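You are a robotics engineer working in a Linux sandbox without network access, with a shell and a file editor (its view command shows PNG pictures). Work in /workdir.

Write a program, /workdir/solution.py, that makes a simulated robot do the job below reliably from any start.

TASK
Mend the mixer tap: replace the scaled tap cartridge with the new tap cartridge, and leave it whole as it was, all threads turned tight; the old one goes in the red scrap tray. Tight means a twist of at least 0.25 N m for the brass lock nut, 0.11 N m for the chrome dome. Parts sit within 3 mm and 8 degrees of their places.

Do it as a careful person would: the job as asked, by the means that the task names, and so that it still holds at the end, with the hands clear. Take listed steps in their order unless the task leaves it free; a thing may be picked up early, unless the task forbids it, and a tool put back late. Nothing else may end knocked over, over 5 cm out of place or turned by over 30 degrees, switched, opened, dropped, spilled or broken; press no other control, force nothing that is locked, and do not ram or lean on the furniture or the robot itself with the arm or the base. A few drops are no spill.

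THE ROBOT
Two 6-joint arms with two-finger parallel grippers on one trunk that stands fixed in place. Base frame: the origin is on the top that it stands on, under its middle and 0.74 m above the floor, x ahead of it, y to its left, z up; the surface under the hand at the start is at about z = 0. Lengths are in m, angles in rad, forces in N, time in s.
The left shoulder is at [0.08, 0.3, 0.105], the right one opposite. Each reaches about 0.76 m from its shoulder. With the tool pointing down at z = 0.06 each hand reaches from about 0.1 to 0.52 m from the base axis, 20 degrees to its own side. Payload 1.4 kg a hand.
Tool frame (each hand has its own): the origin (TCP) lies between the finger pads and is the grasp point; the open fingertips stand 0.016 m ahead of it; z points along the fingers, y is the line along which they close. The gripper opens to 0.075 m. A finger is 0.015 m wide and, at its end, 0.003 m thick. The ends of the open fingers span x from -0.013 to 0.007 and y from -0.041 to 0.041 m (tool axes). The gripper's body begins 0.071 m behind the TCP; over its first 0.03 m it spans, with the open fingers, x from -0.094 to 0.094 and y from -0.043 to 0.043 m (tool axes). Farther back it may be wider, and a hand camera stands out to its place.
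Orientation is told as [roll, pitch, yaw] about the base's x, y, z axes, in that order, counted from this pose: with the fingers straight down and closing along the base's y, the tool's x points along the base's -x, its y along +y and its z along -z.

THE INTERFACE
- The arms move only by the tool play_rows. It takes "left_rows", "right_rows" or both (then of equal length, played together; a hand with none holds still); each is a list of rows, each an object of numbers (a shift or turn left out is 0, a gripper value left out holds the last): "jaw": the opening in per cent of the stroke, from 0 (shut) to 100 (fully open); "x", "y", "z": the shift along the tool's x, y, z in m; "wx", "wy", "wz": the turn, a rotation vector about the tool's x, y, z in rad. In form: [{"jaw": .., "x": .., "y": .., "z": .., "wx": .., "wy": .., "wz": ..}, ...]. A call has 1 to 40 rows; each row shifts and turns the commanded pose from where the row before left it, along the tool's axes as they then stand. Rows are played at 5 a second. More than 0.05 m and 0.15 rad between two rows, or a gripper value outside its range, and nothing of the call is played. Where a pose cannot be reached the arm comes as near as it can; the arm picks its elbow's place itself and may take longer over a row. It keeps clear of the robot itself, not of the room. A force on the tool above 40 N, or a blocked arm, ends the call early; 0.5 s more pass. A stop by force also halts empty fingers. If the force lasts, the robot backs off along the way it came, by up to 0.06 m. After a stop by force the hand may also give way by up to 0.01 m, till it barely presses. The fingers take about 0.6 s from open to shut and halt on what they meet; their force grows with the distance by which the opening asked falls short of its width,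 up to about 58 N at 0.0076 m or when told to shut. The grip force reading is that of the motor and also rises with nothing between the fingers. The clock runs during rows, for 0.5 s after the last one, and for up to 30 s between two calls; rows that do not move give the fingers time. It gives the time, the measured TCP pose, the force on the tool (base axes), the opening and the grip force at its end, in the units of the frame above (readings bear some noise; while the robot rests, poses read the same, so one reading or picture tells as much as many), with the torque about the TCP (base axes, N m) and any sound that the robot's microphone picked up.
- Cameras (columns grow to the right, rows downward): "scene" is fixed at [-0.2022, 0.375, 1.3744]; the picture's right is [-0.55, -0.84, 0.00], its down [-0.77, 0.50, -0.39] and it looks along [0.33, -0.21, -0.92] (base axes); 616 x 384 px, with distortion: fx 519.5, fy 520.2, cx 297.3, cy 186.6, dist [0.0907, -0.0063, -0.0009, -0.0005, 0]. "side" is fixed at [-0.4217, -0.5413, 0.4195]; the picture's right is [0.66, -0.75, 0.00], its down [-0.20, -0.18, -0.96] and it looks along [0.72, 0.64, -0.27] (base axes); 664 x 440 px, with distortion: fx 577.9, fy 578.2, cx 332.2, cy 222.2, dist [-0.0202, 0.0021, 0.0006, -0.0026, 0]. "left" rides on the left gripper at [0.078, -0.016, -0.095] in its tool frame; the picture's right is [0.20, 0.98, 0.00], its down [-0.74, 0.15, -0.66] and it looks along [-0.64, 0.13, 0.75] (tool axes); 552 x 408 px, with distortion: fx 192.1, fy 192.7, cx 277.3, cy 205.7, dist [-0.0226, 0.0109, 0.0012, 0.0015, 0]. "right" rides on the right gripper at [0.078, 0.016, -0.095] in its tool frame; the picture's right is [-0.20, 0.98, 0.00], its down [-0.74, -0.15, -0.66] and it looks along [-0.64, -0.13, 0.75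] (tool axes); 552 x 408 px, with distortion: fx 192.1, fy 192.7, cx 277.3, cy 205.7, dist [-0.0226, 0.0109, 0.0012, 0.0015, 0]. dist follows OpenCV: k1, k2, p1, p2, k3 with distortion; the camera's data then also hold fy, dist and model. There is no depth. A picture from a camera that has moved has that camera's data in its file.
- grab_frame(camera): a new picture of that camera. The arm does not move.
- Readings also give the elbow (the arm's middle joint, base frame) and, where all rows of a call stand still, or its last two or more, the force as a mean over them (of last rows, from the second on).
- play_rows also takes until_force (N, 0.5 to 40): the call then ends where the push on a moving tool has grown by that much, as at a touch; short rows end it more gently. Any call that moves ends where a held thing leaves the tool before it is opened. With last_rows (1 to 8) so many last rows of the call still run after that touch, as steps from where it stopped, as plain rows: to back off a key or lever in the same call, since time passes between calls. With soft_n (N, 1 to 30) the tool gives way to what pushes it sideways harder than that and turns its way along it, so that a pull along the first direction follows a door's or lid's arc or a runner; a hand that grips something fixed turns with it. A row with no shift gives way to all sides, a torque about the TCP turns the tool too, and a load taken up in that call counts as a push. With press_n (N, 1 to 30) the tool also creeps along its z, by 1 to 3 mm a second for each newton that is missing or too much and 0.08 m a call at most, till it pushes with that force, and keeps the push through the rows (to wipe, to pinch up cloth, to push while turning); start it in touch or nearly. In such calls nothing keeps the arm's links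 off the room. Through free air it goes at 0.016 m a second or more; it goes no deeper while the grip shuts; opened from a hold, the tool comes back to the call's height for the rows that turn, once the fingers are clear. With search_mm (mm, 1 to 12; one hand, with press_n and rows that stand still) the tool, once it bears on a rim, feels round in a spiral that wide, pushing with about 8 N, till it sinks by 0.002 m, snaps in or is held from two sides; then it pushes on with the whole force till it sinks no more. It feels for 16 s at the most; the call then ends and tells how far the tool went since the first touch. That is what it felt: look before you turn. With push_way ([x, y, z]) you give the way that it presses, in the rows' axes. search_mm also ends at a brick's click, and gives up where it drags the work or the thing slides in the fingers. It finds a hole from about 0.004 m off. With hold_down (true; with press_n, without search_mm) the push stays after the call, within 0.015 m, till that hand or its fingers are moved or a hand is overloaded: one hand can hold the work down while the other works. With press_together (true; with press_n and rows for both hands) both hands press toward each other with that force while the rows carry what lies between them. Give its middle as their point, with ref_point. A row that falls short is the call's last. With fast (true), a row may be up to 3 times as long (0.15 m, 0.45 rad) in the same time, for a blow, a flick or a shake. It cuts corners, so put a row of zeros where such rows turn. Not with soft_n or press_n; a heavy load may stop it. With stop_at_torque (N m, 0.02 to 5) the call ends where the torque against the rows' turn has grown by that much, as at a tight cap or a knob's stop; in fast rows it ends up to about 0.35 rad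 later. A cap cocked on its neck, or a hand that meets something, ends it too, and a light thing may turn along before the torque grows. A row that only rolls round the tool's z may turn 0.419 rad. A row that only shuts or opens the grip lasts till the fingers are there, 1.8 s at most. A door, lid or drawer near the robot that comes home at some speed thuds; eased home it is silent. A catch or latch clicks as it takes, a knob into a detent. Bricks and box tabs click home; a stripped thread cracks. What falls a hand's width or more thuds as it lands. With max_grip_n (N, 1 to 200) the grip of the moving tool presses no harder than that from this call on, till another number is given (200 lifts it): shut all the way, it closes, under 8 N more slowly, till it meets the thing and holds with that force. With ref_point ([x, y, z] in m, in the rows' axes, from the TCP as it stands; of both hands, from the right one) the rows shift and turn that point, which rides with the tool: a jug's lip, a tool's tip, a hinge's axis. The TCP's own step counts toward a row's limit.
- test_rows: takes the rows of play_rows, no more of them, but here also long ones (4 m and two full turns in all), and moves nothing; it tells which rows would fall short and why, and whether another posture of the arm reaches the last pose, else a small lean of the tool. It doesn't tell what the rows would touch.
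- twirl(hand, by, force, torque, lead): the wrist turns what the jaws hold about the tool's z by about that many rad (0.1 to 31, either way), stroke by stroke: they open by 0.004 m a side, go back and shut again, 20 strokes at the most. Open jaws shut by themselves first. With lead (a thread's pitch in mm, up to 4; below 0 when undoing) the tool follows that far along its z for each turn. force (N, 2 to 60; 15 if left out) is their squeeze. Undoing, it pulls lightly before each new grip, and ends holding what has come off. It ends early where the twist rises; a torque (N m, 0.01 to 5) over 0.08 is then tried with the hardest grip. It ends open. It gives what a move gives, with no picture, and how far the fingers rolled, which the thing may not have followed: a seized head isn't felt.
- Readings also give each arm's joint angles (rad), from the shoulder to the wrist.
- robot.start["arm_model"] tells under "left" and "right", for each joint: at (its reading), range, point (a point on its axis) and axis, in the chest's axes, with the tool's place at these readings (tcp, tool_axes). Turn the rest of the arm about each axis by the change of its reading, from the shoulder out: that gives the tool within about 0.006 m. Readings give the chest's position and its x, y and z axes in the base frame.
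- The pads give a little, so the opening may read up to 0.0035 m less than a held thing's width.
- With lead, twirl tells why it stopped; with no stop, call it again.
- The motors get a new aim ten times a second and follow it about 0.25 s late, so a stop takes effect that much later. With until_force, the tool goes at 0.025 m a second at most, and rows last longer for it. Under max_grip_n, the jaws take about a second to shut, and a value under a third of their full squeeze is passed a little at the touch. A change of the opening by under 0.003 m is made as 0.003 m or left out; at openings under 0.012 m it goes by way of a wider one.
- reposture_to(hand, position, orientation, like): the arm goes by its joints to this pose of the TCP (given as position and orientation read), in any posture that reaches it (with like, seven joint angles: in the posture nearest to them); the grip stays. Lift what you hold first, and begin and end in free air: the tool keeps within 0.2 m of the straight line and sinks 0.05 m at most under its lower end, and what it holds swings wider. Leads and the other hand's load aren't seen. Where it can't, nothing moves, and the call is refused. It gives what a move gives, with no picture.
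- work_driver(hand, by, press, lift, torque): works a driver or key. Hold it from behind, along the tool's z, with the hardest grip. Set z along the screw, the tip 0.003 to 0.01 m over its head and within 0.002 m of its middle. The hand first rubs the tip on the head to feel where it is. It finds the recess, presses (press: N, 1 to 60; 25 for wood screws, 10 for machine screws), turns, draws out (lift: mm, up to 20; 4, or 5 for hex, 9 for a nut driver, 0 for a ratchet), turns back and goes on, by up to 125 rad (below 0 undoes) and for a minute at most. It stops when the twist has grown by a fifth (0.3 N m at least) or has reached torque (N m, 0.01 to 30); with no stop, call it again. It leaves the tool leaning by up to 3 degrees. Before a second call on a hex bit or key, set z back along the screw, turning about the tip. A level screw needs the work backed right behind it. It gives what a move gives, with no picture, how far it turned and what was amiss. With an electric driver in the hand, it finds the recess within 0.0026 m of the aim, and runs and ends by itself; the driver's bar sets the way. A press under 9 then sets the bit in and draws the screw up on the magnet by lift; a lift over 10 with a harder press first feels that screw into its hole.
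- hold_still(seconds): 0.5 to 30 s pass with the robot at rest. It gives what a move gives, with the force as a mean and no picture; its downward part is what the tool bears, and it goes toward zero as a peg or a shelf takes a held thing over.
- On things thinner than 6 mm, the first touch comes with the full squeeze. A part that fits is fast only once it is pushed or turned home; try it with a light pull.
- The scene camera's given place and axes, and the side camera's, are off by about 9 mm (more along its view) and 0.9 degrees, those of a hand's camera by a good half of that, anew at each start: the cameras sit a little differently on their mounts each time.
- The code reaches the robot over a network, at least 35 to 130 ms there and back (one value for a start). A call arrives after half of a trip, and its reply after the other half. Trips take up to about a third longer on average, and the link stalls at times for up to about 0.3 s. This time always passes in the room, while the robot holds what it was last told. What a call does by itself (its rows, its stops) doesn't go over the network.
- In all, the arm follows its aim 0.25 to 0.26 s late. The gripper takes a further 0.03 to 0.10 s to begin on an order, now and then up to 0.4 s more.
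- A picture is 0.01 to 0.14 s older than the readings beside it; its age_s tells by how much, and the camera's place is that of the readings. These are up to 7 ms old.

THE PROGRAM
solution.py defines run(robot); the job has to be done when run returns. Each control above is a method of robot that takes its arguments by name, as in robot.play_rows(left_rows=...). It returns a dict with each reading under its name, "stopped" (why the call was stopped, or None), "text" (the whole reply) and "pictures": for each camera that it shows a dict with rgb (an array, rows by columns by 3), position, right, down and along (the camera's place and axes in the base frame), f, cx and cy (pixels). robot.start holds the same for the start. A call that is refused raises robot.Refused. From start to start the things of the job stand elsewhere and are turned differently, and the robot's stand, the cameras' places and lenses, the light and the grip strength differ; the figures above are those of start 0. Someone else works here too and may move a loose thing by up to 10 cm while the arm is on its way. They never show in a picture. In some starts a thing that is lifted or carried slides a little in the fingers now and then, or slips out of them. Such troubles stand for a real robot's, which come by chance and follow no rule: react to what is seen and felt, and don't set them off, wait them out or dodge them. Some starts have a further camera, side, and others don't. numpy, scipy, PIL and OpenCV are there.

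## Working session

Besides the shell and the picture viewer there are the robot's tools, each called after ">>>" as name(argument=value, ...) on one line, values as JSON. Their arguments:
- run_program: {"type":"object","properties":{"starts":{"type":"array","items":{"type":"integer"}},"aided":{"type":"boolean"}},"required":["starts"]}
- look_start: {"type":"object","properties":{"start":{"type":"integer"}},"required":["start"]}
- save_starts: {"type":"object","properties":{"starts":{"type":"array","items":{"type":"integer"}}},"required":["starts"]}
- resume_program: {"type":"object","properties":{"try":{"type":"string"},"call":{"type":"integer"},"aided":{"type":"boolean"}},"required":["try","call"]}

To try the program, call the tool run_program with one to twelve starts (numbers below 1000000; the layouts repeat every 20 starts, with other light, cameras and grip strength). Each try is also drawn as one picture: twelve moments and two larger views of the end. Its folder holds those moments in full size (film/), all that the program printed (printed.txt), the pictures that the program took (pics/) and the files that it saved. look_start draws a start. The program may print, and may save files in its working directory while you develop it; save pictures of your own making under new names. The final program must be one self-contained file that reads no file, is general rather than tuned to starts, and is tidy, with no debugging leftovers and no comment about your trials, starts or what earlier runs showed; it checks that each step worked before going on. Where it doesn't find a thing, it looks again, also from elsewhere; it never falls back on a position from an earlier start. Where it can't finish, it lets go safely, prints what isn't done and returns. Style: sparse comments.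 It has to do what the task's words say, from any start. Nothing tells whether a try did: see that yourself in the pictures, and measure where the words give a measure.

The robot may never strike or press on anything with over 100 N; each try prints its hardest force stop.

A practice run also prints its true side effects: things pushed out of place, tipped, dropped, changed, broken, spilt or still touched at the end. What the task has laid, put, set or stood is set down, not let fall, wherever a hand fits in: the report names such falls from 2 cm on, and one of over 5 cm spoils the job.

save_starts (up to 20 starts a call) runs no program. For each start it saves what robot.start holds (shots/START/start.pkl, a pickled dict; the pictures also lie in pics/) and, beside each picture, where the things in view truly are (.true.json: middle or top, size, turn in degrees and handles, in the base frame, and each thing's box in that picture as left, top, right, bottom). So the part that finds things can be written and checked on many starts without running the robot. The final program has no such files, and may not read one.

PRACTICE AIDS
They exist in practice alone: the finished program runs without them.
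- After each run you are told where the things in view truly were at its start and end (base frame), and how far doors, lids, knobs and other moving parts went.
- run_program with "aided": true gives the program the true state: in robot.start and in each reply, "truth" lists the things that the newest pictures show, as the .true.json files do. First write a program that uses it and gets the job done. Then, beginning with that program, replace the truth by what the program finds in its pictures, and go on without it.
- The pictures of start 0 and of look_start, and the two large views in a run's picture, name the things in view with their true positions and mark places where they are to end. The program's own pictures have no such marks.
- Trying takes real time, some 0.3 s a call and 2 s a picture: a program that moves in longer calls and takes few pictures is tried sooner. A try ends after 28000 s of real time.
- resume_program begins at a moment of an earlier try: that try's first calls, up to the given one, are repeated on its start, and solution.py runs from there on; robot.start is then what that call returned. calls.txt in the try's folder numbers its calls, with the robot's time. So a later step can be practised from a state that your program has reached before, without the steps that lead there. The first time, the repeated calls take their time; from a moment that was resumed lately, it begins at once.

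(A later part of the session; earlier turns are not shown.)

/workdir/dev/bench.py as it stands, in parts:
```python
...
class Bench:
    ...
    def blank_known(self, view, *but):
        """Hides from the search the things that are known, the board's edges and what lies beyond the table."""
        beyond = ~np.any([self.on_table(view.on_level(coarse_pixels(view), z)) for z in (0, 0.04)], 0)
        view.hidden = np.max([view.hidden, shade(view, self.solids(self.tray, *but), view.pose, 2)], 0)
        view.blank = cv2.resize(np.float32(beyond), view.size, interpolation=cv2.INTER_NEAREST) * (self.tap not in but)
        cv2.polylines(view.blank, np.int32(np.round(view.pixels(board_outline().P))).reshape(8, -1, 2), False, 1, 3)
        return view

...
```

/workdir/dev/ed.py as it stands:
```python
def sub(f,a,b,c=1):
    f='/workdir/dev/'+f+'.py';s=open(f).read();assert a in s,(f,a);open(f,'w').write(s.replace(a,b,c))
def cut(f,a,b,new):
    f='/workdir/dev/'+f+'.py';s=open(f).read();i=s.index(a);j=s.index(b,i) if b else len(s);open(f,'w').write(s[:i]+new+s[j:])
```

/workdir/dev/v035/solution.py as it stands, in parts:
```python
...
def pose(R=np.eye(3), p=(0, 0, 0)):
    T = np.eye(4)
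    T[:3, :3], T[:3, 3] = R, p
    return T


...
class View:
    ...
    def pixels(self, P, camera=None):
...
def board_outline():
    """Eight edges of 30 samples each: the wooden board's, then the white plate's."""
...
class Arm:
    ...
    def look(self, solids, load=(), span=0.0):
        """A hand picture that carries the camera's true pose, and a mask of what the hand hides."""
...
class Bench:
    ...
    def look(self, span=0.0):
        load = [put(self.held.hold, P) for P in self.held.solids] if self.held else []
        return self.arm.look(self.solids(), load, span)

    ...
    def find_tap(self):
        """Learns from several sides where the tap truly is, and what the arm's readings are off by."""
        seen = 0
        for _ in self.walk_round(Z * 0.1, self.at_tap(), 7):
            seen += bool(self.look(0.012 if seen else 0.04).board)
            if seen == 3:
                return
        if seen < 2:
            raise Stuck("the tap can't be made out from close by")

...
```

```bash
cd /workdir; cat dev/hands.py dev/dbg.py dev/sol_stress.py dev/sol_dev.py dev/build.py
```

```text
from bench import *


class Handling(Bench):
    """Taking parts up, wherever and however they lie, and setting them down."""

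    def foot(self, T=None):
        """The height of the held part's lowest point, with the hand at T or where it is."""
        return put(self.arm.tool() if T is None else T, self.load())[:, 2].min()

    def lowered(self, T, z):
        return raised(T, z - self.foot(T))

    def sink(self, T, lowest):
        """Lowers the hand straight down from T till the held part bears on something; gives its foot's height."""
        for _ in range(12):
            before = self.foot()
            self.move(self.lowered(T, max(before - 0.009, lowest)), step=0.004, touching=True)
            if before - self.foot() < 0.002:
                break
        return self.foot()

    def take(self, part, grasp, force):
        """Shuts the fingers on the part; False, with the fingers open again, if they didn't get it."""
        self.arm.grip(force)
        if abs(self.arm.width + 0.001 - grasp.width) > 0.003:
            self.arm.open(grasp.opening)
            return False
        meant = part.reach(grasp)
        off = inv(self.arm.tool()) @ meant
        off = twist(np.r_[off[:3, 3] * [1, 0, 1], turn_of(off[:3, :3]) * [0, 1, not grasp.flat]])
        hold = off @ inv(meant) @ part.pose
        if abs(hold[1, 2]) < 0.7:
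            hold = pose(turn(np.cross(Y, hold[:3, 2]) * hold[1, 2])) @ hold
        hold[1, 3] = -hold[1, :3] @ grasp.point
        self.held, part.grasp, part.hold, part.pose = part, grasp, hold, None
        return True

    def let_go(self, place=None):
        part, self.held, tool = self.held, None, self.arm.tool()
        part.pose = tool @ part.hold if place is None else place
        self.arm.open(self.arm.width + (0.008 if abs(tool[2, 1]) > 0.5 else 0.02))
        return part

    def withdraw(self, part):
        back = self.arm.tool() @ pose(p=-Z * (0.045 if abs(self.arm.tool()[2, 1]) > 0.5 else 0.025))
        self.move(back, raised(back, max(0, self.top([part]) + 0.028 - back[2, 3])))

    def comes_off(self):
        """Tries the held part with a pull."""
        before, aim = self.foot(), self.arm.aim
        self.move(self.lowered(aim, before + 0.014), step=0.007, touching=True)
        self.held.fast = self.foot() < before + 0.008
        if self.held.fast:
            self.move(aim, touching=True)
        return not self.held.fast

    def lift_off(self):
        place = self.arm.tool() @ self.held.hold
        self.move(self.lowered(pose(p=-place[:3, 3]) @ self.arm.tool(), max(self.top() + 0.01, self.foot())), step=0.008)

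    def spots(self):
        """Free places on the table: near the tap, but with room all round, first."""
        P = put(inv(self.to_scene), FLOOR[::4, ::4].reshape(-1, 3))
        room, inland = (cv2.distanceTransform(np.uint8(mask), cv2.DIST_L2, 5)[::4, ::4].ravel() * CELL
                        for mask in (self.survey.table, self.survey.top))

        def nearer(distance, p):
            return np.maximum(0, distance - np.linalg.norm((P - p)[:, :2], axis=1))
        crowded = sum(nearer(0.11, thing.pose[:3, 3]) for thing in self.parts + [self.tray] if thing.pose is not None and thing not in self.at_tap())
        for solid in self.leaflet.placed():
            crowded += np.maximum(0, 0.09 - Solid(solid).gap(P + Z * 0.001))
        crowded += nearer(0.1, X * 0.1)
        if self.tray.pose is not None:
            crowded += nearer(0.07, self.tray.pose[:3, 3] / 2)
        out = np.abs(np.linalg.norm((P - self.arm.foot())[:, :2], axis=1) - 0.28)
        cost = (np.linalg.norm(P, axis=1) + 3 * crowded + 2 * nearer(0.19, self.arm.base()[:3, 3])
                + 2 * np.maximum(0, [0.12 - inland, 0.05 - room, out - 0.08]).sum(0))
        usable = np.flatnonzero((room > 0.035) & (inland > 0.06) & (out < 0.16) & (put(self.to_scene, P)[:, 0] > HINDMOST + 0.05))
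        return P[usable[np.argsort(cost[usable])]]

    def leans(self):
        """Turns of the hand, best first, from which the held part comes to stand, or else to lie; each with the turn
        that would set it down flat."""
        part = self.held
        axis, tilt = unit(np.cross(Z, part.hold[:3, 2])), np.pi - tilt_of(part.hold)
        topples = np.arctan2(part.shape.radius, 1.25 * part.shape.middle[2])
        for rest, spare in ((0, topples - 0.22), (np.pi / 2, 0.28), (np.pi, 0.28)):
            for short in np.arange(0, min(spare, abs(tilt - rest) + 0.01), 0.09):
                if (lean := abs(tilt - rest) - short) < (0.97 if abs(axis[0]) > 0.7 else 0.85):
                    yield turn(axis * np.sign(tilt - rest) * lean), turn(axis * (tilt - rest))

    def parkings(self, wanted):
        """Hand poses that set the held part down where it can be taken up again, each with the part's pose after."""
        part, spots = self.held, self.spots()
        how = dict(close=[self.table], width=part.grasp.opening)

        def serves(T):
            angles, grasps = zip(*part.grasps(T))
            useful = sum(wanted, []) if tilt_of(T) < 0.5 else [g for a, g in zip(angles, grasps) if a < angles[0] + 0.25][::-1]
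            return not useful or any(self.plan.column(part.reach(g, T), 0, 0.04, **how) > 0.004 for g in useful)
        for some in (spots[:24:2], spots[24:240:6]):
            for lean, flat in self.leans():
                for p in some:
                    options = []
                    for yaw in ALL_ROUND[::2]:
                        held, after = (part.shape.laid(turn(Z * yaw) @ DOWN @ R @ part.hold[:3, :3], p) for R in (lean, flat))
                        T = held @ inv(part.hold)
                        if self.on_table(put(after, part.shape.skin)).all() and self.plan.clearance(raised(T, 0.01), load=self.load(), **how) > 0.011:
                            options.append((T, after))
                    yield from islice((pair for pair in self.plan.roomy(options, lambda pair: pair[0], high=0.04, load=self.load(), **how) if serves(pair[1])), 1)

    def set_down(self, T, floor):
        """Lowers the held part from above T onto the floor and lets go."""
        self.check_hold()
        z = self.sink(T, floor - 0.02)
        self.move(self.lowered(T, z - 0.001), touching=True)
        self.withdraw(self.let_go())

    def park(self, wanted=()):
        part = self.held
        for T, after in islice(self.parkings(wanted), 8):
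            if self.travel(T, 0.018):
                self.set_down(T, 0)
                if tilt_of(part.pose) > 0.25:
                    self.lose(part, part.middle())
                else:
                    part.pose = level(*part.pose[:2, 3], heading(part.pose))
                return
        raise Stuck(f"there is no free place for the {part.name}")

    def approach(self, part, wanted, failed):
        """Brings the open fingers above the part, in the most useful grasp that has room; gives that, or None."""
        grasps = [grasp for _, grasp in part.grasps(part.pose)]
        if not wanted:
            grasps.sort(key=lambda grasp: abs(grasp.lean))
        size = len(grasps) // 17
        groups = [*[*wanted, *part.fitting] * int(tilt_of(part.pose) < 0.5), *(grasps[i:i + size] for i in range(0, len(grasps), size))]
        around = self.at_tap() if part in self.at_tap() else [part]
        close = around + [self.table] + [self.board] * int(self.floor_at(part.middle()) > 0.005)

        def hover(grasp):
            return max(0.03, self.top(around) + 0.03 - part.reach(grasp)[2, 3])

        def blind(grasp):
            return sum(not self.plan.in_sight(raised(part.reach(grasp), z), part.middle(), close) for z in (0, hover(grasp)))
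        for group, least, touched in [(group, 0.003, close) for group in groups] + [(part.tight_grasps(), -0.003, [self.table])]:
            group = [g for g in group if all(np.linalg.norm((part.reach(g) - T) * [1, 1, 1, 20]) > 0.3 for T in failed)]
            for grasp in sorted(self.plan.roomy(group, part.reach, least, high=0.04, close=touched)[:8 if least > 0 else 3], key=blind)[:3]:
                self.arm.open(grasp.opening)
                if self.travel(part.reach(grasp), hover(grasp)):
                    return grasp, hover(grasp)

    def pick(self, part, grasp, hover):
        """Goes down on the part by sight, takes it and lifts it; False if that fails."""
        on_tap = part in self.at_tap()
        for rise, within in ((hover, 0.003), (0, 0.001)):
            for n in range(4):
                if (n or rise) and not self.sight(part, self.look(), 0.008, 0.02 if grasp.flat else 0.08):
                    self.withdraw(part)
                    return False
                goal = raised(part.reach(grasp), rise)
                if apart(self.arm.tool(), goal) < within:
                    break
                self.settle(goal, 0.9 * within)
        if apart(self.arm.tool(), goal) > 0.003 or not self.take(part, grasp, 45):
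            self.withdraw(part)
            return False
        if not on_tap:
            self.move(raised(self.arm.tool(), 0.02))
        elif self.comes_off():
            self.lift_off()
        else:
            self.withdraw(self.let_go(level(0, 0, z=np.clip(self.foot(), part.seat, part.rest))))
            raise Setback(f"the {part.name} is fast on the tap")
        return True

    def make_room(self, part):
        """Moves the nearest other loose part out of the way."""
        others = ranked((-np.linalg.norm(other.middle() - part.middle()), other) for other in self.parts
                        if other.pose is not None and other not in [part, *self.at_tap()] and self.floor_at(other.middle()) != 0.004)
        return any(nearness > -0.13 and self.fetch(other, aside=False) and not self.park() for nearness, other in others)

    def fetch(self, part, wanted=(), aside=True):
        """Takes the part up, if wanted upright and in one of those grasps; sets it down and regrips as that needs."""
        failed = []
        for _ in range(12):
            self.locate(part)
            keyed = part is not self.new or wanted and tilt_of(part.pose) < 0.3 and part not in self.at_tap() and self.find_rib(part)
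            way = self.approach(part, wanted, failed)
            if way is None and not aside:
                return False
            if way is None and self.make_room(part):
                continue
            if way is None or not self.pick(part, *way):
                failed += [part.reach(way[0])] if way else []
                part.missed_at.append(part.pose)
                self.lose(part, part.middle())
                if way is None:
                    raise Setback(f"the hand has no room at the {part.name}")
            elif self.check_hold() and keyed and any(way[0] in group for group in wanted) or not wanted:
                return True
            else:
                self.park(wanted)
        raise Stuck(f"the {part.name} can't be picked up")
"""dev-only logging hooks"""
import pickle,os,numpy as np,cv2,time,sys,functools,traceback
S={'n':0,'calls':0,'truth':{},'pic':None,'all':{},'depth':0,'clock':0}
STRESS={}
class Cut(BaseException): pass
def log(*a):
    with open('log.txt','a') as f: print(*[np.round(x,4).tolist() if isinstance(x,(np.ndarray,float,np.floating)) else x for x in a],file=f)
def desc(T): return 'None' if T is None else f"p{(T[:3,3]*1000).round(1).tolist()} tilt{np.degrees(np.arcsin(np.clip(T[:2,2],-1,1))).round(1).tolist()}{'^' if T[2,2]>.5 else '>' if T[2,2]>-.5 else ''} yaw{np.degrees(np.arctan2(-T[0,1],T[1,1])):.1f}"
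def note(r):
    S['truth']={t['name']:t for t in r.get('truth',[]) if 'centre' in t}
    if 'B' not in S and 'chrome dome' in S['truth']:
        d=S['truth']['chrome dome'];B=np.eye(4);a=np.radians(d['yaw']-90);B[:2,:2]=[[np.cos(a),-np.sin(a)],[np.sin(a),np.cos(a)]];B[:2,3]=d['centre'][:2];S['B']=B
    for k,t in S['truth'].items():
        o=S['all'].get(k);S['all'][k]=t
        if o and o['foot_top_z'][0]<0.01 and t['foot_top_z'][0]<0.01 and np.linalg.norm(np.subtract(o['centre'],t['centre'])[:2])>0.006: log(S['calls'],'!!MOVED',k,o['centre'],t['centre'],o['yaw'],t['yaw'],t['tilt'])
class Spy:
    def __init__(s,robot): s._r=robot;s.start=robot.start;s.Refused=robot.Refused
    def __getattr__(s,name):
        if name.startswith('_'): raise AttributeError(name)
        def f(**k):
            S['calls']+=1;j=S.get('job')
            if STRESS and (S['calls']>1100 or time.process_time()>420 or any(t['foot_top_z'][0]<-.2 for t in S['all'].values())): log(S['calls'],'!!CUT');raise Cut
            if STRESS and name=='play_rows' and j and j.held and not j.held.fast and 'travel' in who() and S.get('drops',0)<STRESS['most'] and any(n in j.held.name for n in STRESS['parts']) and np.random.rand()<STRESS['p']:
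                key=j.arm.side+'_rows';rows=k[key];i=np.random.randint(min(len(rows),STRESS['rows']));S['drops']=S.get('drops',0)+1
                rows=rows[:i]+[dict(rows[i],jaw=min(100,(j.arm.width+.012)/.00075))]+rows[i+1:i+2]
                s._r.play_rows(**{key:rows});S['calls']+=1;r=s._r.play_rows(**{key:[{'jaw':0},{}]});S['calls']+=2;s._r.hold_still(seconds=3);note(s._r.grab_frame(camera='scene'));log(S['calls'],'!!FELL',desc(j.arm.tool()),i,true_pose(j.held.name));r['stopped']='drop';r['text']+='\nDROP the held thing left the tool';return r
            try: r=getattr(s._r,name)(**k)
            except s.Refused as e: log(S['calls'],'!!REFUSED',name,str(e)[:200]);raise
            S['clock']=r.get('clock',S['clock'])
            if name=='grab_frame': S['pic']=r['pictures'][k['camera']];note(r)
            if name=='test_rows' and 'short' in r['text']: log(S['calls'],'!test',r['text'][:200])
            return r
        return f
    def __getstate__(s): return {}
    def __setstate__(s,d): pass
def true_pose(name):
    t=[t for k,t in S['truth'].items() if name.split()[0 if 'cartridge' in name else -1] in k]
    if not t or 'B' not in S: return 'unseen'
    t=t[0];B=S['B'];p=(np.array(t['centre'])-B[:3,3])@B[:3,:3];yaw=np.radians(t['yaw']-90)-np.arctan2(B[1,0],B[0,0]);c=0 if t['tilt']>30 else 0.0285 if 'lever' in name else 0.0015 if 'cartridge' in name else 0
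    return f"true[{(p[0]-c*np.cos(yaw))*1000:.1f} {(p[1]-c*np.sin(yaw))*1000:.1f} {t['foot_top_z'][0]*1000:.0f}] tilt{t['tilt']} yaw{(np.degrees(yaw)+180)%360-180:.0f}"
def who():
    f=sys._getframe(2);n=[]
    while f and len(n)<2:
        if f.f_code.co_name not in ('move','w','play','look','<genexpr>','<listcomp>','trv','<lambda>'): n.append(f.f_code.co_name)
        f=f.f_back
    return '/'.join(n[::-1])
def hook(m):
    Arm,Job=m.Arm,m.Job;play,look=Arm.play,Arm.look
    def p(s,rows,**o):
        ok=play(s,rows,**o);r=s.reply
        log(S['calls'],who(),f"t{r['clock']}",desc(s.tool()),'off',((s.aim-s.tool())[:3,3]*1000).round(1),'F',s.force,'Mz',s.moment[2],'w',s.width,'g',r[s.side+'_grasp_force']);return ok
    take=Arm.take
    def t(s,r):
        take(s,r);extra=[l[:160] for l in r['text'].split('\n') if not l.startswith(('left_','right_','chest','clock')) and 'joints allow' not in l]
        if extra and S['calls']: log(S['calls'],'!!TEXT',*extra)
    def l(s,*a,**k):
        old=s.tool();v=look(s,*a,**k);n=f"{S['calls']:04d}";j=S.get('job')
        pickle.dump(dict(pic=S['pic'],C=v.pose,M=s.mount,T=s.tool(),w=s.width,truth=S['truth'],B=S.get('B'),read=s.read,who=who(),board=v.board,held=j and j.held and (j.held.name,j.held.hold),poses=j and {t.name:t.pose for t in j.plan.things},base=s.base()),open(f'my_{n}.pkl','wb'))
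        log(S['calls'],who(),'LOOK',v.board,desc(s.tool()),'shift',((s.tool()-old)[:3,3]*1000).round(1));return v
    Arm.play,Arm.look,Arm.take=p,l,t
    def wrap(name,after=None,enter=False):
        if not hasattr(Job,name): return
        f=getattr(Job,name)
        def w(s,*a,**k):
            S['job']=s;nm=[getattr(x,'name',None) for x in a if hasattr(x,'name')]
            if enter:
                log(S['calls'],f"== {name}",*nm,f"t{S['clock']} cpu{time.process_time():.0f}");pickle.dump((dict(S,pic=None,job=None),s),open(f"job_{S['calls']:04d}_{name}.pk",'wb'))
            r=f(s,*a,**k)
            if after: log(S['calls'],'->',name,*nm,*after(s,a,r))
            return r
        setattr(Job,name,w)
    Job.score=0.
    Job.note=lambda s,e:log(S['calls'],'!!SETBACK',e)
    for n in ('attempt','pull_out','park','unscrew','scrap','press_in','screw_on','fetch','offer','give_up'): wrap(n,enter=True)
    wrap('hunt',lambda s,a,r:(desc(a[0].pose),true_pose(a[0].name)),True)
    wrap('study',lambda s,a,r:(round(float(r[0]),2),desc(r[1]),true_pose(a[0].name)))
    wrap('suspects',lambda s,a,r:[(round(float(x),2),(p*1000).round().tolist()) for x,p in r[:4]])
    wrap('sight',lambda s,a,r:(r,round(float(s.score),2),desc(a[0].pose),true_pose(a[0].name)))
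    wrap('check_hold',lambda s,a,r:(s.held.name,r,round(float(s.score),2),'hold',desc(s.held.hold),'at',desc(s.arm.tool()@s.held.hold),true_pose(s.held.name)))
    wrap('find_rib',lambda s,a,r:(r,np.array(getattr(s,'shares',[]),float),desc(a[0].pose),true_pose(a[0].name)))
    wrap('sink',lambda s,a,r:(s.held.name,r))
    wrap('seated',lambda s,a,r:(r,np.array(s.score,float),true_pose(a[0].name)))
    wrap('sight_tray',lambda s,a,r:(desc(r),true_pose('tray')))
    wrap('sweep',lambda s,a,r:(np.degrees(r).round(),))
    wrap('approach',lambda s,a,r:(r[0].width,r[0].play,np.degrees(r[0][5:8]).round(),r[1]) if r else ('none',))
    wrap('pick',lambda s,a,r:(r,))
    tr=Job.travel
    def trv(s,*a,**k):
        t0=time.process_time();r=tr(s,*a,**k)
        if not r or time.process_time()-t0>3: log(S['calls'],'!travel',r,desc(a[0]),round(time.process_time()-t0,1))
        return r
    Job.travel=trv
def guarded(f,*a):
    try: f(*a)
    except Cut: pass
    except Exception: log('!!CRASH',traceback.format_exc());raise
    finally: log(S['calls'],'== END',f"t{S['clock']} cpu{time.process_time():.0f}")
def run(m,robot):
    hook(m);note(robot.start);guarded(m.run,Spy(robot));ending(robot)
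def restore(m,robot,f):
    hook(m);s,j=pickle.load(open(f,'rb'));S.update(s);j.robot=j.arm.robot=Spy(robot);S['job']=j;return j

def rest(j,stop=99):
    import job
    for i in range(j.done,min(stop,len(job.STEPS))): j.done=i;j.attempt(job.STEPS[i][1])
def ending(robot):
    robot.hold_still(seconds=1.5);note(robot.grab_frame(camera='scene'))
    for n in ('lever','dome','lock nut','scaled cartridge','new cartridge'): log('== FINAL',n,true_pose(n))
import sys; sys.path.insert(0,'/workdir/dev')
import job,dbg
dbg.STRESS.update(p=0.35,most=3,rows=10,parts=[''])
def run(robot): dbg.run(job,robot)
import sys; sys.path.insert(0,'/workdir/dev')
import job,dbg
def run(robot): dbg.run(job,robot)
import re,sys
mods=['vis','kin','arm','scene','parts','room','bench','hands','job']
head='"""Replaces the cartridge of a mixer tap with one arm, guided by the scene camera and the hand\'s camera."""\n'
imports=set();body=[]
for m in mods:
    lines=open(f'/workdir/dev/{m}.py').read().split('\n');keep=[]
    for l in lines:
        if re.match(r'(from|import) \w',l):
            if l.split()[1] not in mods: imports.add(l)
        elif '#DEV' not in l: keep.append(l)
    body.append('\n'.join(keep).strip('\n'))
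std=[l for l in imports if l.split()[1] in ('re','functools','itertools','time','typing','contextlib')]
order=lambda ls:sorted(ls,key=lambda l:(l.startswith('from'),l))
text=head+'\n'.join(order(std))+'\n\n'+'\n'.join(order(imports-set(std)))+'\n\n'+'\n\n\n'.join(body)+'\n'
open(sys.argv[1] if len(sys.argv)>1 else '/workdir/solution.py','w').write(text);print(len(text.split('\n')),'lines')
```

```bash
cd /workdir; cat dev/job.py
```

```text
from hands import *
from contextlib import suppress

LEAD = 0.0015 / (2 * np.pi)
PECKS = [(0, 0, 0), (0, 0, 0), (1, 0, 0), (-1, 0, 0), (0, 0, 1), (0, 0, -1), (0, 1, 0), (0, -1, 0), (2, 0, 0), (-2, 0, 0)]


class Job(Handling):
    def centre(self, goal, within):
        """Comes to rest at the goal, going by the board in the hand's pictures."""
        for _ in range(4):
            self.look()
            if apart(self.arm.tool(), goal) < within:
                break
            self.settle(goal, 0.8 * within)

    def fitting_grasps(self, part):
        """Those of the part's groups of grasps with which the hand has room to work it on the tap."""
        how = dict(low=-0.03, high=0.025, close=self.at_tap() + [self.board])
        for play, least in ((0.1, 0.008), (0.05, 0.003), (0, 0.001)):
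            groups = part.fitting
            for yaw in sorted({-play, play, 0}, key=abs, reverse=True):
                groups = [self.plan.roomy(group, lambda grasp: grasp.at(level(0, 0, yaw, part.seat)), least, **how) for group in groups]
            if any(groups):
                return groups
        raise Stuck(f"the hand has no room at the {part.name}")

    def sweep(self, part):
        """The widest range of yaw through which the hand can turn the part."""
        grasp, foot = part.fitting[0][0], self.arm.foot()
        yaws = np.arctan2(-foot[1], -foot[0]) + grid(2.4, 0.06)
        free = [self.plan.column(grasp.at(level(0, 0, yaw, part.seat)), -0.006, 0.02, close=self.at_tap()) > 0.004 for yaw in yaws]
        runs = blobs(np.array([free]))
        if not runs or runs[0].sum() < 10:
            raise Stuck(f"the hand has no room to turn the {part.name}")
        return yaws[runs[0][0]][[1, -2]]

    def grip_on_tap(self, part, grasp, force):
        for _ in range(3):
            self.centre(part.reach(grasp), 0.001)
            if self.take(part, grasp, force):
                return
        self.withdraw(part)
        part.fast = False
        self.lose(part, part.middle())
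        raise Setback(f"the fingers don't get the {part.name}")

    def come_down(self, part, grasps, force):
        """Takes hold of a part that sits on the tap, in the first of the grasps that there is a way to."""
        for grasp in grasps:
            self.arm.open(grasp.opening)
            if self.travel(part.reach(grasp), self.top() + 0.028 - part.reach(grasp)[2, 3]):
                self.centre(self.arm.aim, 0.0025)
                self.move(part.reach(grasp), step=0.01)
                return self.grip_on_tap(part, grasp, force)
        raise Stuck(f"the arm finds no way to the {part.name}")

    def on_axis(self, yaw, z, x=0.0, y=0.0):
        """The hand's pose, at that yaw, that holds the part upright at height z over the tap."""
        return level(x, y, yaw - yaw_of(inv(self.held.hold)), z) @ inv(self.held.hold)

    def wind(self, start, end, z):
        self.move(*(self.on_axis(yaw, z) for yaw in np.linspace(start, end, 2 + int(abs(end - start) / 0.131))[1:]), touching=True)

    def regrip(self, start, end, z, force):
        """Lets go, turns the hand back from start to end and takes the part anew."""
        part = self.let_go(level(0, 0, z=z))
        grasps = part.fitting[0][0].turned(*np.degrees(np.linspace(start, end, 2 + int(abs(end - start) / 0.131))))
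        self.move(*map(part.reach, grasps[1:]))
        self.grip_on_tap(part, grasps[-1], force)

    def unscrew(self, part):
        low, high = self.sweep(part)
        self.come_down(part, part.fitting[0][0].turned(*np.degrees(np.linspace(low, high, 6)[:-1])), 58)
        part.thread = 0.0
        while part.thread < 45:
            stroke = high - part.grasp.yaw
            z = min(part.seat + (part.thread + stroke) * LEAD, part.rest)
            self.wind(part.grasp.yaw, high, z + 0.002)
            if part.thread > np.pi and self.comes_off():
                return self.lift_off()
            part.thread += stroke
            self.regrip(high, low, z, 45)
        raise Stuck(f"the {part.name} doesn't come off")

    def pull_out(self, part):
        self.come_down(part, sum(self.fitting_grasps(part), []), 45)
        goal = self.arm.aim
        for _ in range(3):
            for pull in np.arange(0.012, 0.055, 0.007):
                self.move(raised(goal, pull), step=0.006, touching=True)
                if self.foot() > part.rest + 0.006:
                    part.fast = False
                    return self.lift_off()
            self.move(goal, touching=True)
            self.grip_on_tap(self.let_go(level(0, 0, z=part.seat)), part.grasp, 58)
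        raise Stuck(f"the {part.name} doesn't come off")

    def scrap(self):
        """Sets the held part down in the tray."""
        part, near = self.held, np.zeros(3)
        for _ in range(5):
            if self.tray.pose is None:
                trays = (self.sight_tray(view) for view, _ in self.lookouts(near))
                self.tray.pose = next((T for T in trays if T is not None), None)
                if self.tray.pose is None:
                    raise Stuck("the tray is nowhere to be seen")
            near, goal = self.tray.pose[:3, 3], self.over_tray()
            self.tray.pose = self.sight_tray(self.look())
            if self.tray.pose is not None and np.linalg.norm(self.tray.pose[:3, 3] - near) < 0.015:
                return self.set_down(pose(p=self.tray.pose[:3, 3] - near) @ goal, 0.004)
        raise Stuck(f"the {part.name} can't be brought over the tray")

    def over_tray(self):
        part, middle = self.held, self.tray.pose[:3, 3] + Z * 0.004
        for lean in (0, 0.1, -0.1, 0.2, -0.2, 0.3, 0.4, 0.5, 0.6, 0.7, 0.8):
            leaning = turn(self.arm.lean_axis(self.tray.pose) * lean)
            goals = [part.shape.laid(leaning @ turn(Z * yaw) @ DOWN @ part.hold[:3, :3], middle) @ inv(part.hold) for yaw in ALL_ROUND]
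            for goal in self.plan.roomy(goals, high=0.04, close=[self.table], load=self.load(), width=part.grasp.opening)[:2]:
                if self.travel(goal, 0.04):
                    return goal
        raise Stuck("the tray is out of reach")

    def take_off(self, part):
        if part.fast:
            (self.unscrew if part in (self.dome, self.nut) else self.pull_out)(part)
        elif part is self.old or part in self.at_tap():
            self.fetch(part)
        if self.held is self.old:
            self.scrap()
        elif self.held:
            self.park()

    def offer(self, yaws):
        """Carries the held part over the tap, at one of the hand's yaws, and feels for the place where it sinks in."""
        part = self.held
        yaw = next((yaw for yaw in yaws if self.travel(self.on_axis(yaw, self.top()), 0.014)), None)
        if yaw is None:
            raise Setback(f"the arm finds no way to the tap with the {part.name}")
        for n, peck in enumerate(PECKS):
            if n % 3 < 2 and not self.check_hold():
                break
            x, y, _ = self.arm.tool()[:3, :2] @ peck[:2] * 0.0014
            above = self.on_axis(yaw + 0.06 * peck[2] * bool(part.shape.bars), part.entry + 0.004, x, y)
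            if not n:
                self.settle(self.lowered(above, self.foot()), 0.0015)
            self.move(above, step=0.006)
            self.centre(above, 0.0006)
            if self.sink(above, part.rest - 0.008) < part.rest + min(0.006, (part.entry - part.rest) / 2):
                return above
            self.move(above, step=0.006, touching=True)
        self.lift_off()
        raise Setback(f"the {part.name} doesn't go on")

    def seated(self, part):
        """Whether the hand's camera shows the part down in its seat."""
        view, rises = self.look(), np.arange(-0.002, 0.03, 0.001)
        score = agreement(part.shape, view, grain(view, 0.5), level(0, 0, z=part.seat), rises[:, None] * Z)
        self.score = score.max(), rises[score.argmax()]  #DEV
        part.pose = level(0, 0, z=part.seat + max(0, rises[score.argmax()] - 0.002))
        return score.max() > 0.3 and rises[score.argmax()] < 0.0045

    def leave(self, part):
        """Lets go of a part that has been fitted, and checks it by sight."""
        self.withdraw(self.let_go(level(0, 0, z=part.seat)))
        part.fast = self.seated(part) or any(self.seated(part) for _ in self.walk_round(Z * 0.1, self.at_tap(), 2))
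        if not part.fast:
            self.lose(part, part.middle())
            raise Setback(f"the {part.name} isn't in its seat")

    def press_in(self, part):
        self.arm.snapped = False
        if part.fast:
            self.come_down(part, sum(self.fitting_grasps(part), []), 58)
            goal = self.arm.aim
        else:
            self.fetch(part, self.fitting_grasps(part))
            goal = self.offer([yaw_of(inv(part.hold))])
        for push in (0.018, 0.026, 0.034, 0.042):
            before = self.foot()
            self.move(self.lowered(goal, before - push), step=0.006, touching=True)
            force = self.arm.force[2]
            self.move(self.lowered(goal, self.foot()), step=0.01, touching=True)
            if self.arm.snapped or force > 29 or part is self.new and before - 0.0007 < self.foot() < part.seat + 0.004:
                break
        self.leave(part)

    def screw_on(self, part, force, twist_wanted):
        """Turns the part on with a grip that slips before the thread would suffer, then tightens it in small steps."""
        if part.fast:
            low, high = self.sweep(part)
            self.come_down(part, part.fitting[0][0].turned(*np.degrees(np.linspace(high, low, 6)[:-1])), force)
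        else:
            self.fetch(part, part.fitting)
            low, high = self.sweep(part)
            self.offer(np.linspace(high, low, 6)[:-1])
            self.arm.grip(force)
            part.turned = 0.0
        yaw, running, rise, creep = high + wrap(yaw_of(self.arm.aim) - high + 2) - 2, [0.06], 0.0, 0
        while rise < twist_wanted:
            z = max(part.rest - part.turned * LEAD, part.seat)
            if part.turned > 50:
                raise Stuck(f"the {part.name} doesn't get tight")
            if yaw < low + 0.02:
                if not part.fast and part.turned > 5 and self.comes_off():
                    self.lift_off()
                    raise Setback(f"the {part.name} hasn't caught its thread")
                self.regrip(yaw, high, z, 58 if rise > 0.25 else force)
                yaw = high
            creep = 3 if rise > 0.1 else max(0, creep - 1)
            step = min(0.04 if creep else 0.26 if part.turned > part.thread - 0.5 else 0.52, yaw - low)
            self.wind(yaw, yaw - step, z - 0.003)
            yaw, part.turned, before = yaw - step, part.turned + step, rise
            rise = self.arm.moment[2] - np.median(running)
            if rise < 0.1:
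                running.append(self.arm.moment[2])
            if before <= 0.25 < rise < twist_wanted:
                self.arm.grip(58)
        self.wind(yaw, yaw + 0.08 * twist_wanted, part.seat)
        self.leave(part)
        if part.turned < 0.6 * part.thread:
            self.unscrew(part)
            raise Setback(f"the {part.name} binds before its thread ends")

    def clear(self):
        """Brings the open hand to rest in free air, away from the work."""
        work = [thing.pose[:3, 3] for thing in self.parts + [self.tap] if thing.pose is not None]
        poses = [upright(self.arm.foot() * [1, 1, 0] + turn(Z * yaw) @ [r, 0, 0.14], yaw) for yaw in ALL_ROUND for r in (0.18, 0.24, 0.3, 0.36)]
        poses = [T for T in poses if self.plan.clearance(T) > 0.025]
        self.arm.open()
        for _, T in ranked((min(0.17, *np.linalg.norm((work - T[:3, 3])[:, :2], axis=1)) - 0.1 * apart(T, self.arm.tool()), T) for T in poses)[:6]:
            if self.travel(T):
                return
        raise Stuck("the hand finds no way clear of the work")

    def recover(self):
        """Frees the hand and finds what has gone astray."""
        if self.held:
            self.park()
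        for part in self.parts:
            if part.lost_near is not None:
                self.hunt(part)

    def attempt(self, step):
        for _ in range(8):
            self.plan.barred = []
            try:
                if step != Job.find_tap:
                    self.recover()
                return step(self)
            except Setback as setback:
                trouble = setback
                self.note(setback)  #DEV
        raise Stuck(trouble)

    def give_up(self):
        """Leaves what the hand holds where it can't fall, and draws the hand away."""
        for _ in range(2):
            with suppress(Stuck, Setback, self.robot.Refused):
                if self.held and self.held.fast:
                    self.withdraw(self.let_go())
                elif self.held:
                    with suppress(Stuck):
                        self.park()
                    if self.held:
                        self.set_down(self.arm.tool(), 0)
                return self.clear()


STEPS = [("find the tap", Job.find_tap),
         ("pull the lever off", lambda job: job.take_off(job.lever)),
         ("unscrew the dome", lambda job: job.take_off(job.dome)),
         ("unscrew the lock nut", lambda job: job.take_off(job.nut)),
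         ("put the scaled cartridge in the tray", lambda job: job.take_off(job.old)),
         ("put the new cartridge in", lambda job: job.press_in(job.new)),
         ("tighten the lock nut", lambda job: job.screw_on(job.nut, 32, 0.48)),
         ("tighten the dome", lambda job: job.screw_on(job.dome, 22, 0.25)),
         ("press the lever on", lambda job: job.press_in(job.lever)),
         ("move the hand clear", Job.clear)]


def run(robot):
    job, done = None, 0
    try:
        job = Job(robot)
        for _, step in STEPS:
            job.done = done  #DEV
            job.attempt(step)
            done += 1
    except (Stuck, robot.Refused) as trouble:
        print(f"Stopped because {trouble}. Not done: {'; '.join(name for name, _ in STEPS[done:])}.")
        if job:
            job.give_up()
```

```bash
cd /workdir/dev; cat > /tmp/e.py <<'EOF'
from ed import *
sub('bench',"""        cv2.polylines(view.blank, np.int32(np.round(view.pixels(board_outline().P))).reshape(8, -1, 2), False, 1, 3)
""","""        board = board_outline()
        facing = np.sum((view.pose[:3, 3] - board.P) * board.N, 1) > 0
        edges = view.pixels(np.vstack([board.P, board.P[facing] - Z * 0.006]))
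        cv2.polylines(view.blank, np.int32(np.round(edges)).reshape(-1, 30, 2), False, 1, 3)
""")
sub('bench',"self.look(0.012 if seen else 0.04)","self.look(0.012 if seen else 0.048)")
EOF
PYTHONPATH=. python /tmp/e.py; cp sol_dev.py ../solution.py; python -c "import job"; cat so
```

```text
#!/bin/bash
for d in /workdir/runs/$1_*; do r=$(basename $d); echo "--- $r $(grep '== END' $d/log.txt)"; /workdir/dev/lg $r 'SETBACK|CRASH|REFUSED|stopped in|FELL|CUT|-> hunt|pick .* False|crack|approach.*(none|0.013)' 220 | sed 's/ out of the fingers//; s/\(FELL p[^]]*]\) tilt.*yaw[-0-9.]* \([0-9] \)/\1 \2/; s/ p\[[^]]*\] tilt\[.*true/ true/; s/!!TEXT.*stopped in/stop/' | awk '{k=$0; sub(/^[0-9]+ /,"",k); if (c[k]++<1) print}' | cut -c1-100 | head -${2:-16}; done
```

>>> run_program(starts=[234,236,238,229,239,240,230,237,243,225,227,232], aided=true)

```text
start 234: the program ran to its end; ended at 691 s after 466 calls; force stops 1, the hardest at 42 N; side effects: none; picture: runs/039_start234/film.png
truly, at the start (base frame, m): new tap cartridge middle [0.023, -0.168, 0.032], turned -54.0 degrees; chrome dome middle [0.127, -0.148, 0.085], turned 94.0 degrees; tap lever middle [0.156, -0.146, 0.117], turned 94.0 degrees; red scrap tray top [0.161, 0.089, 0.004], turned -114.0 degrees; red scrap tray middle [0.161, 0.089, 0.014], turned 66.0 degrees
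truly, at the end (base frame, m): new tap cartridge middle [0.129, -0.148, 0.088], turned 94.0 degrees; chrome dome middle [0.127, -0.148, 0.085], turned -131.0 degrees; tap lever middle [0.156, -0.146, 0.117], turned 95.0 degrees; scaled tap cartridge middle [0.158, 0.09, 0.036], turned 154.0 degrees; red scrap tray top [0.161, 0.089, 0.004], turned -114.0 degrees; red scrap tray middle [0.161, 0.089, 0.014], turned 66.0 degrees

start 236: the program ran to its end; ended at 685 s after 769 calls; force stops 0; side effects: none; picture: runs/039_start236/film.png
truly, at the start (base frame, m): new tap cartridge middle [0.074, 0.144, 0.032], turned -130.0 degrees; chrome dome middle [0.033, -0.111, 0.085], turned 59.0 degrees; tap lever middle [0.058, -0.126, 0.117], turned 59.0 degrees; red scrap tray top [0.243, 0.03, 0.004], turned -91.0 degrees; red scrap tray middle [0.243, 0.03, 0.014], turned 89.0 degrees
truly, at the end (base frame, m): new tap cartridge middle [0.148, 0.123, 0.032], turned 89.0 degrees; brass lock nut middle [0.004, -0.465, 0.012], turned -131.0 degrees; chrome dome middle [0.131, 0.028, 0.017], turned 59.0 degrees; tap lever middle [0.202, -0.112, 0.014], turned 15.0 degrees; scaled tap cartridge middle [0.246, 0.027, 0.036], turned 28.0 degrees; red scrap tray top [0.244, 0.03, 0.004], turned -91.0 degrees; red scrap tray middle [0.244, 0.03, 0.014], turned 89.0 degrees
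Stopped because there is no free place for the new cartridge. Not done: put the new cartridge in; tighten the lock nut; tighten the dome; press the lever on; move the hand clear.

start 238: the program ran to its end; ended at 671 s after 491 calls; force stops 0; side effects: none; picture: runs/039_start238/film.png
truly, at the start (base frame, m): new tap cartridge middle [0.128, -0.111, 0.032], turned -107.0 degrees; chrome dome middle [0.181, 0.104, 0.085], turned -102.0 degrees; tap lever middle [0.153, 0.11, 0.117], turned -102.0 degrees; red scrap tray top [0.249, -0.192, 0.004], turned 62.0 degrees; leaflet middle [0.48, 0.172, 0.133], turned -111.0 degrees; red scrap tray middle [0.249, -0.192, 0.014], turned -118.0 degrees
truly, at the end (base frame, m): new tap cartridge middle [0.179, 0.104, 0.088], turned -102.0 degrees; chrome dome middle [0.181, 0.104, 0.085], turned 65.0 degrees; tap lever middle [0.153, 0.11, 0.117], turned -102.0 degrees; scaled tap cartridge middle [0.255, -0.189, 0.036], turned 48.0 degrees; red scrap tray top [0.249, -0.192, 0.004], turned 62.0 degrees; red scrap tray middle [0.249, -0.192, 0.014], turned -118.0 degrees; leaflet middle [0.48, 0.172, 0.133], turned -111.0 degrees

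start 229: the program ran to its end; ended at 652 s after 436 calls; force stops 0; side effects: none; picture: runs/039_start229/film.png
truly, at the start (base frame, m): new tap cartridge middle [0.148, -0.023, 0.032], turned 97.0 degrees; chrome dome middle [0.135, 0.114, 0.085], turned -79.0 degrees; tap lever middle [0.107, 0.108, 0.117], turned -79.0 degrees; red scrap tray top [0.12, -0.137, 0.004], turned 84.0 degrees; leaflet middle [0.401, 0.302, 0.133], turned -93.0 degrees; red scrap tray middle [0.12, -0.137, 0.014], turned -96.0 degrees
truly, at the end (base frame, m): new tap cartridge middle [0.134, 0.113, 0.088], turned -79.0 degrees; chrome dome middle [0.135, 0.114, 0.085], turned -73.0 degrees; tap lever middle [0.107, 0.108, 0.117], turned -78.0 degrees; scaled tap cartridge middle [0.119, -0.137, 0.036], turned -63.0 degrees; red scrap tray top [0.12, -0.137, 0.004], turned 84.0 degrees; red scrap tray middle [0.12, -0.137, 0.014], turned -96.0 degrees; leaflet middle [0.401, 0.302, 0.133], turned -93.0 degrees

start 239: the program ran to its end; ended at 634 s after 440 calls; force stops 0; side effects: none; picture: runs/039_start239/film.png
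truly, at the start (base frame, m): new tap cartridge middle [0.074, -0.065, 0.032], turned 46.0 degrees; chrome dome middle [0.194, -0.196, 0.085], turned 102.0 degrees; tap lever middle [0.222, -0.19, 0.117], turned 102.0 degrees; red scrap tray top [0.21, 0.073, 0.004], turned -170.0 degrees; red scrap tray middle [0.21, 0.073, 0.014], turned 10.0 degrees
truly, at the end (base frame, m): new tap cartridge middle [0.196, -0.196, 0.088], turned 103.0 degrees; chrome dome middle [0.194, -0.196, 0.085], turned 117.0 degrees; tap lever middle [0.222, -0.19, 0.117], turned 102.0 degrees; scaled tap cartridge middle [0.212, 0.07, 0.036], turned 87.0 degrees; red scrap tray top [0.21, 0.073, 0.004], turned -170.0 degrees; red scrap tray middle [0.21, 0.073, 0.014], turned 10.0 degrees

start 240: the program ran to its end; ended at 685 s after 495 calls; force stops 0; side effects: none; picture: runs/039_start240/film.png
truly, at the start (base frame, m): new tap cartridge middle [0.077, -0.149, 0.032], turned -18.0 degrees; chrome dome middle [0.186, 0.114, 0.085], turned -101.0 degrees; tap lever middle [0.158, 0.119, 0.117], turned -101.0 degrees; red scrap tray top [0.218, -0.092, 0.004], turned 112.0 degrees; leaflet middle [0.456, 0.233, 0.133], turned -112.0 degrees; red scrap tray middle [0.218, -0.092, 0.014], turned -68.0 degrees
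truly, at the end (base frame, m): new tap cartridge middle [0.184, 0.115, 0.088], turned -102.0 degrees; chrome dome middle [0.186, 0.114, 0.085], turned -14.0 degrees; tap lever middle [0.158, 0.119, 0.117], turned -100.0 degrees; scaled tap cartridge middle [0.22, -0.092, 0.036], turned -71.0 degrees; red scrap tray top [0.218, -0.092, 0.004], turned 112.0 degrees; leaflet middle [0.456, 0.233, 0.133], turned -112.0 degrees; red scrap tray middle [0.218, -0.092, 0.014], turned -68.0 degrees

start 230: the program ran to its end; ended at 699 s after 456 calls; force stops 0; side effects: none; picture: runs/039_start230/film.png
truly, at the start (base frame, m): new tap cartridge middle [0.174, -0.019, 0.032], turned -60.0 degrees; chrome dome middle [0.142, 0.106, 0.085], turned -98.0 degrees; tap lever middle [0.114, 0.11, 0.117], turned -98.0 degrees; red scrap tray top [0.143, -0.149, 0.004], turned -114.0 degrees; leaflet middle [0.395, 0.204, 0.133], turned -90.0 degrees; red scrap tray middle [0.143, -0.149, 0.014], turned 66.0 degrees
truly, at the end (base frame, m): new tap cartridge middle [0.141, 0.106, 0.088], turned -98.0 degrees; chrome dome middle [0.142, 0.106, 0.085], turned 61.0 degrees; tap lever middle [0.114, 0.11, 0.117], turned -99.0 degrees; scaled tap cartridge middle [0.145, -0.147, 0.036], turned -53.0 degrees; red scrap tray top [0.143, -0.149, 0.004], turned -114.0 degrees; leaflet middle [0.395, 0.204, 0.133], turned -90.0 degrees; red scrap tray middle [0.143, -0.149, 0.014], turned 66.0 degrees

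start 237: the program ran to its end; ended at 717 s after 483 calls; force stops 0; side effects: none; picture: runs/039_start237/film.png
truly, at the start (base frame, m): new tap cartridge middle [0.083, -0.049, 0.032], turned 176.0 degrees; chrome dome middle [0.142, 0.091, 0.085], turned -91.0 degrees; tap lever middle [0.114, 0.092, 0.117], turned -91.0 degrees; red scrap tray top [0.232, -0.16, 0.004], turned 50.0 degrees; leaflet middle [0.48, 0.177, 0.133], turned -77.0 degrees; red scrap tray middle [0.232, -0.16, 0.014], turned -130.0 degrees
truly, at the end (base frame, m): new tap cartridge middle [0.14, 0.091, 0.088], turned -90.0 degrees; chrome dome middle [0.142, 0.091, 0.085], turned -118.0 degrees; tap lever middle [0.114, 0.092, 0.117], turned -91.0 degrees; scaled tap cartridge middle [0.239, -0.16, 0.036], turned 45.0 degrees; red scrap tray top [0.232, -0.16, 0.004], turned 50.0 degrees; red scrap tray middle [0.232, -0.16, 0.014], turned -130.0 degrees

start 243: the program ran to its end; ended at 685 s after 483 calls; force stops 0; side effects: none; picture: runs/039_start243/film.png
truly, at the start (base frame, m): new tap cartridge middle [0.074, 0.13, 0.032], turned 8.0 degrees; chrome dome middle [0.138, -0.005, 0.085], turned 59.0 degrees; tap lever middle [0.162, -0.02, 0.117], turned 59.0 degrees; red scrap tray top [0.287, 0.112, 0.004], turned -135.0 degrees; red scrap tray middle [0.287, 0.112, 0.014], turned 45.0 degrees
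truly, at the end (base frame, m): new tap cartridge middle [0.139, -0.006, 0.088], turned 60.0 degrees; chrome dome middle [0.138, -0.005, 0.085], turned 14.0 degrees; tap lever middle [0.163, -0.019, 0.117], turned 61.0 degrees; scaled tap cartridge middle [0.287, 0.114, 0.036], turned 90.0 degrees; red scrap tray top [0.287, 0.112, 0.004], turned -135.0 degrees; red scrap tray middle [0.287, 0.112, 0.014], turned 45.0 degrees

start 225: the program ran to its end; ended at 643 s after 420 calls; force stops 0; side effects: none; picture: runs/039_start225/film.png
truly, at the start (base frame, m): new tap cartridge middle [0.074, -0.058, 0.032], turned 132.0 degrees; chrome dome middle [0.172, -0.195, 0.085], turned 89.0 degrees; tap lever middle [0.201, -0.196, 0.117], turned 89.0 degrees; red scrap tray top [0.212, 0.009, 0.004], turned 113.0 degrees; red scrap tray middle [0.212, 0.009, 0.014], turned -67.0 degrees
truly, at the end (base frame, m): chrome dome middle [0.172, -0.195, 0.085], turned 112.0 degrees; tap lever middle [0.201, -0.195, 0.117], turned 91.0 degrees; scaled tap cartridge middle [0.211, 0.011, 0.036], turned 104.0 degrees; red scrap tray top [0.212, 0.009, 0.004], turned 113.0 degrees; red scrap tray middle [0.212, 0.009, 0.014], turned -67.0 degrees

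start 227: the program ran to its end; ended at 774 s after 644 calls; force stops 0; side effects: none; picture: runs/039_start227/film.png
truly, at the start (base frame, m): new tap cartridge middle [0.08, 0.147, 0.032], turned -145.0 degrees; chrome dome middle [0.113, -0.061, 0.085], turned 84.0 degrees; tap lever middle [0.142, -0.063, 0.117], turned 84.0 degrees; red scrap tray top [0.192, 0.129, 0.004], turned -119.0 degrees; red scrap tray middle [0.192, 0.129, 0.014], turned 61.0 degrees
truly, at the end (base frame, m): new tap cartridge middle [0.115, -0.061, 0.088], turned 84.0 degrees; chrome dome middle [0.113, -0.061, 0.085], turned -64.0 degrees; tap lever middle [0.142, -0.064, 0.117], turned 84.0 degrees; scaled tap cartridge middle [0.199, 0.127, 0.036], turned 69.0 degrees; red scrap tray top [0.192, 0.129, 0.004], turned -119.0 degrees; red scrap tray middle [0.192, 0.129, 0.014], turned 61.0 degrees

start 232: the program ran to its end; ended at 614 s after 430 calls; force stops 0; side effects: none; picture: runs/039_start232/film.png
truly, at the start (base frame, m): new tap cartridge middle [0.212, -0.051, 0.032], turned -1.0 degrees; chrome dome middle [0.069, -0.108, 0.085], turned 51.0 degrees; tap lever middle [0.091, -0.126, 0.117], turned 51.0 degrees; red scrap tray top [0.34, 0.107, 0.004], turned -130.0 degrees; red scrap tray middle [0.34, 0.107, 0.014], turned 50.0 degrees
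truly, at the end (base frame, m): new tap cartridge middle [0.07, -0.108, 0.088], turned 51.0 degrees; chrome dome middle [0.069, -0.108, 0.085], turned 93.0 degrees; tap lever middle [0.091, -0.125, 0.117], turned 52.0 degrees; scaled tap cartridge middle [0.342, 0.108, 0.036], turned -54.0 degrees; red scrap tray top [0.34, 0.107, 0.004], turned -130.0 degrees; red scrap tray middle [0.34, 0.107, 0.014], turned 50.0 degrees
```

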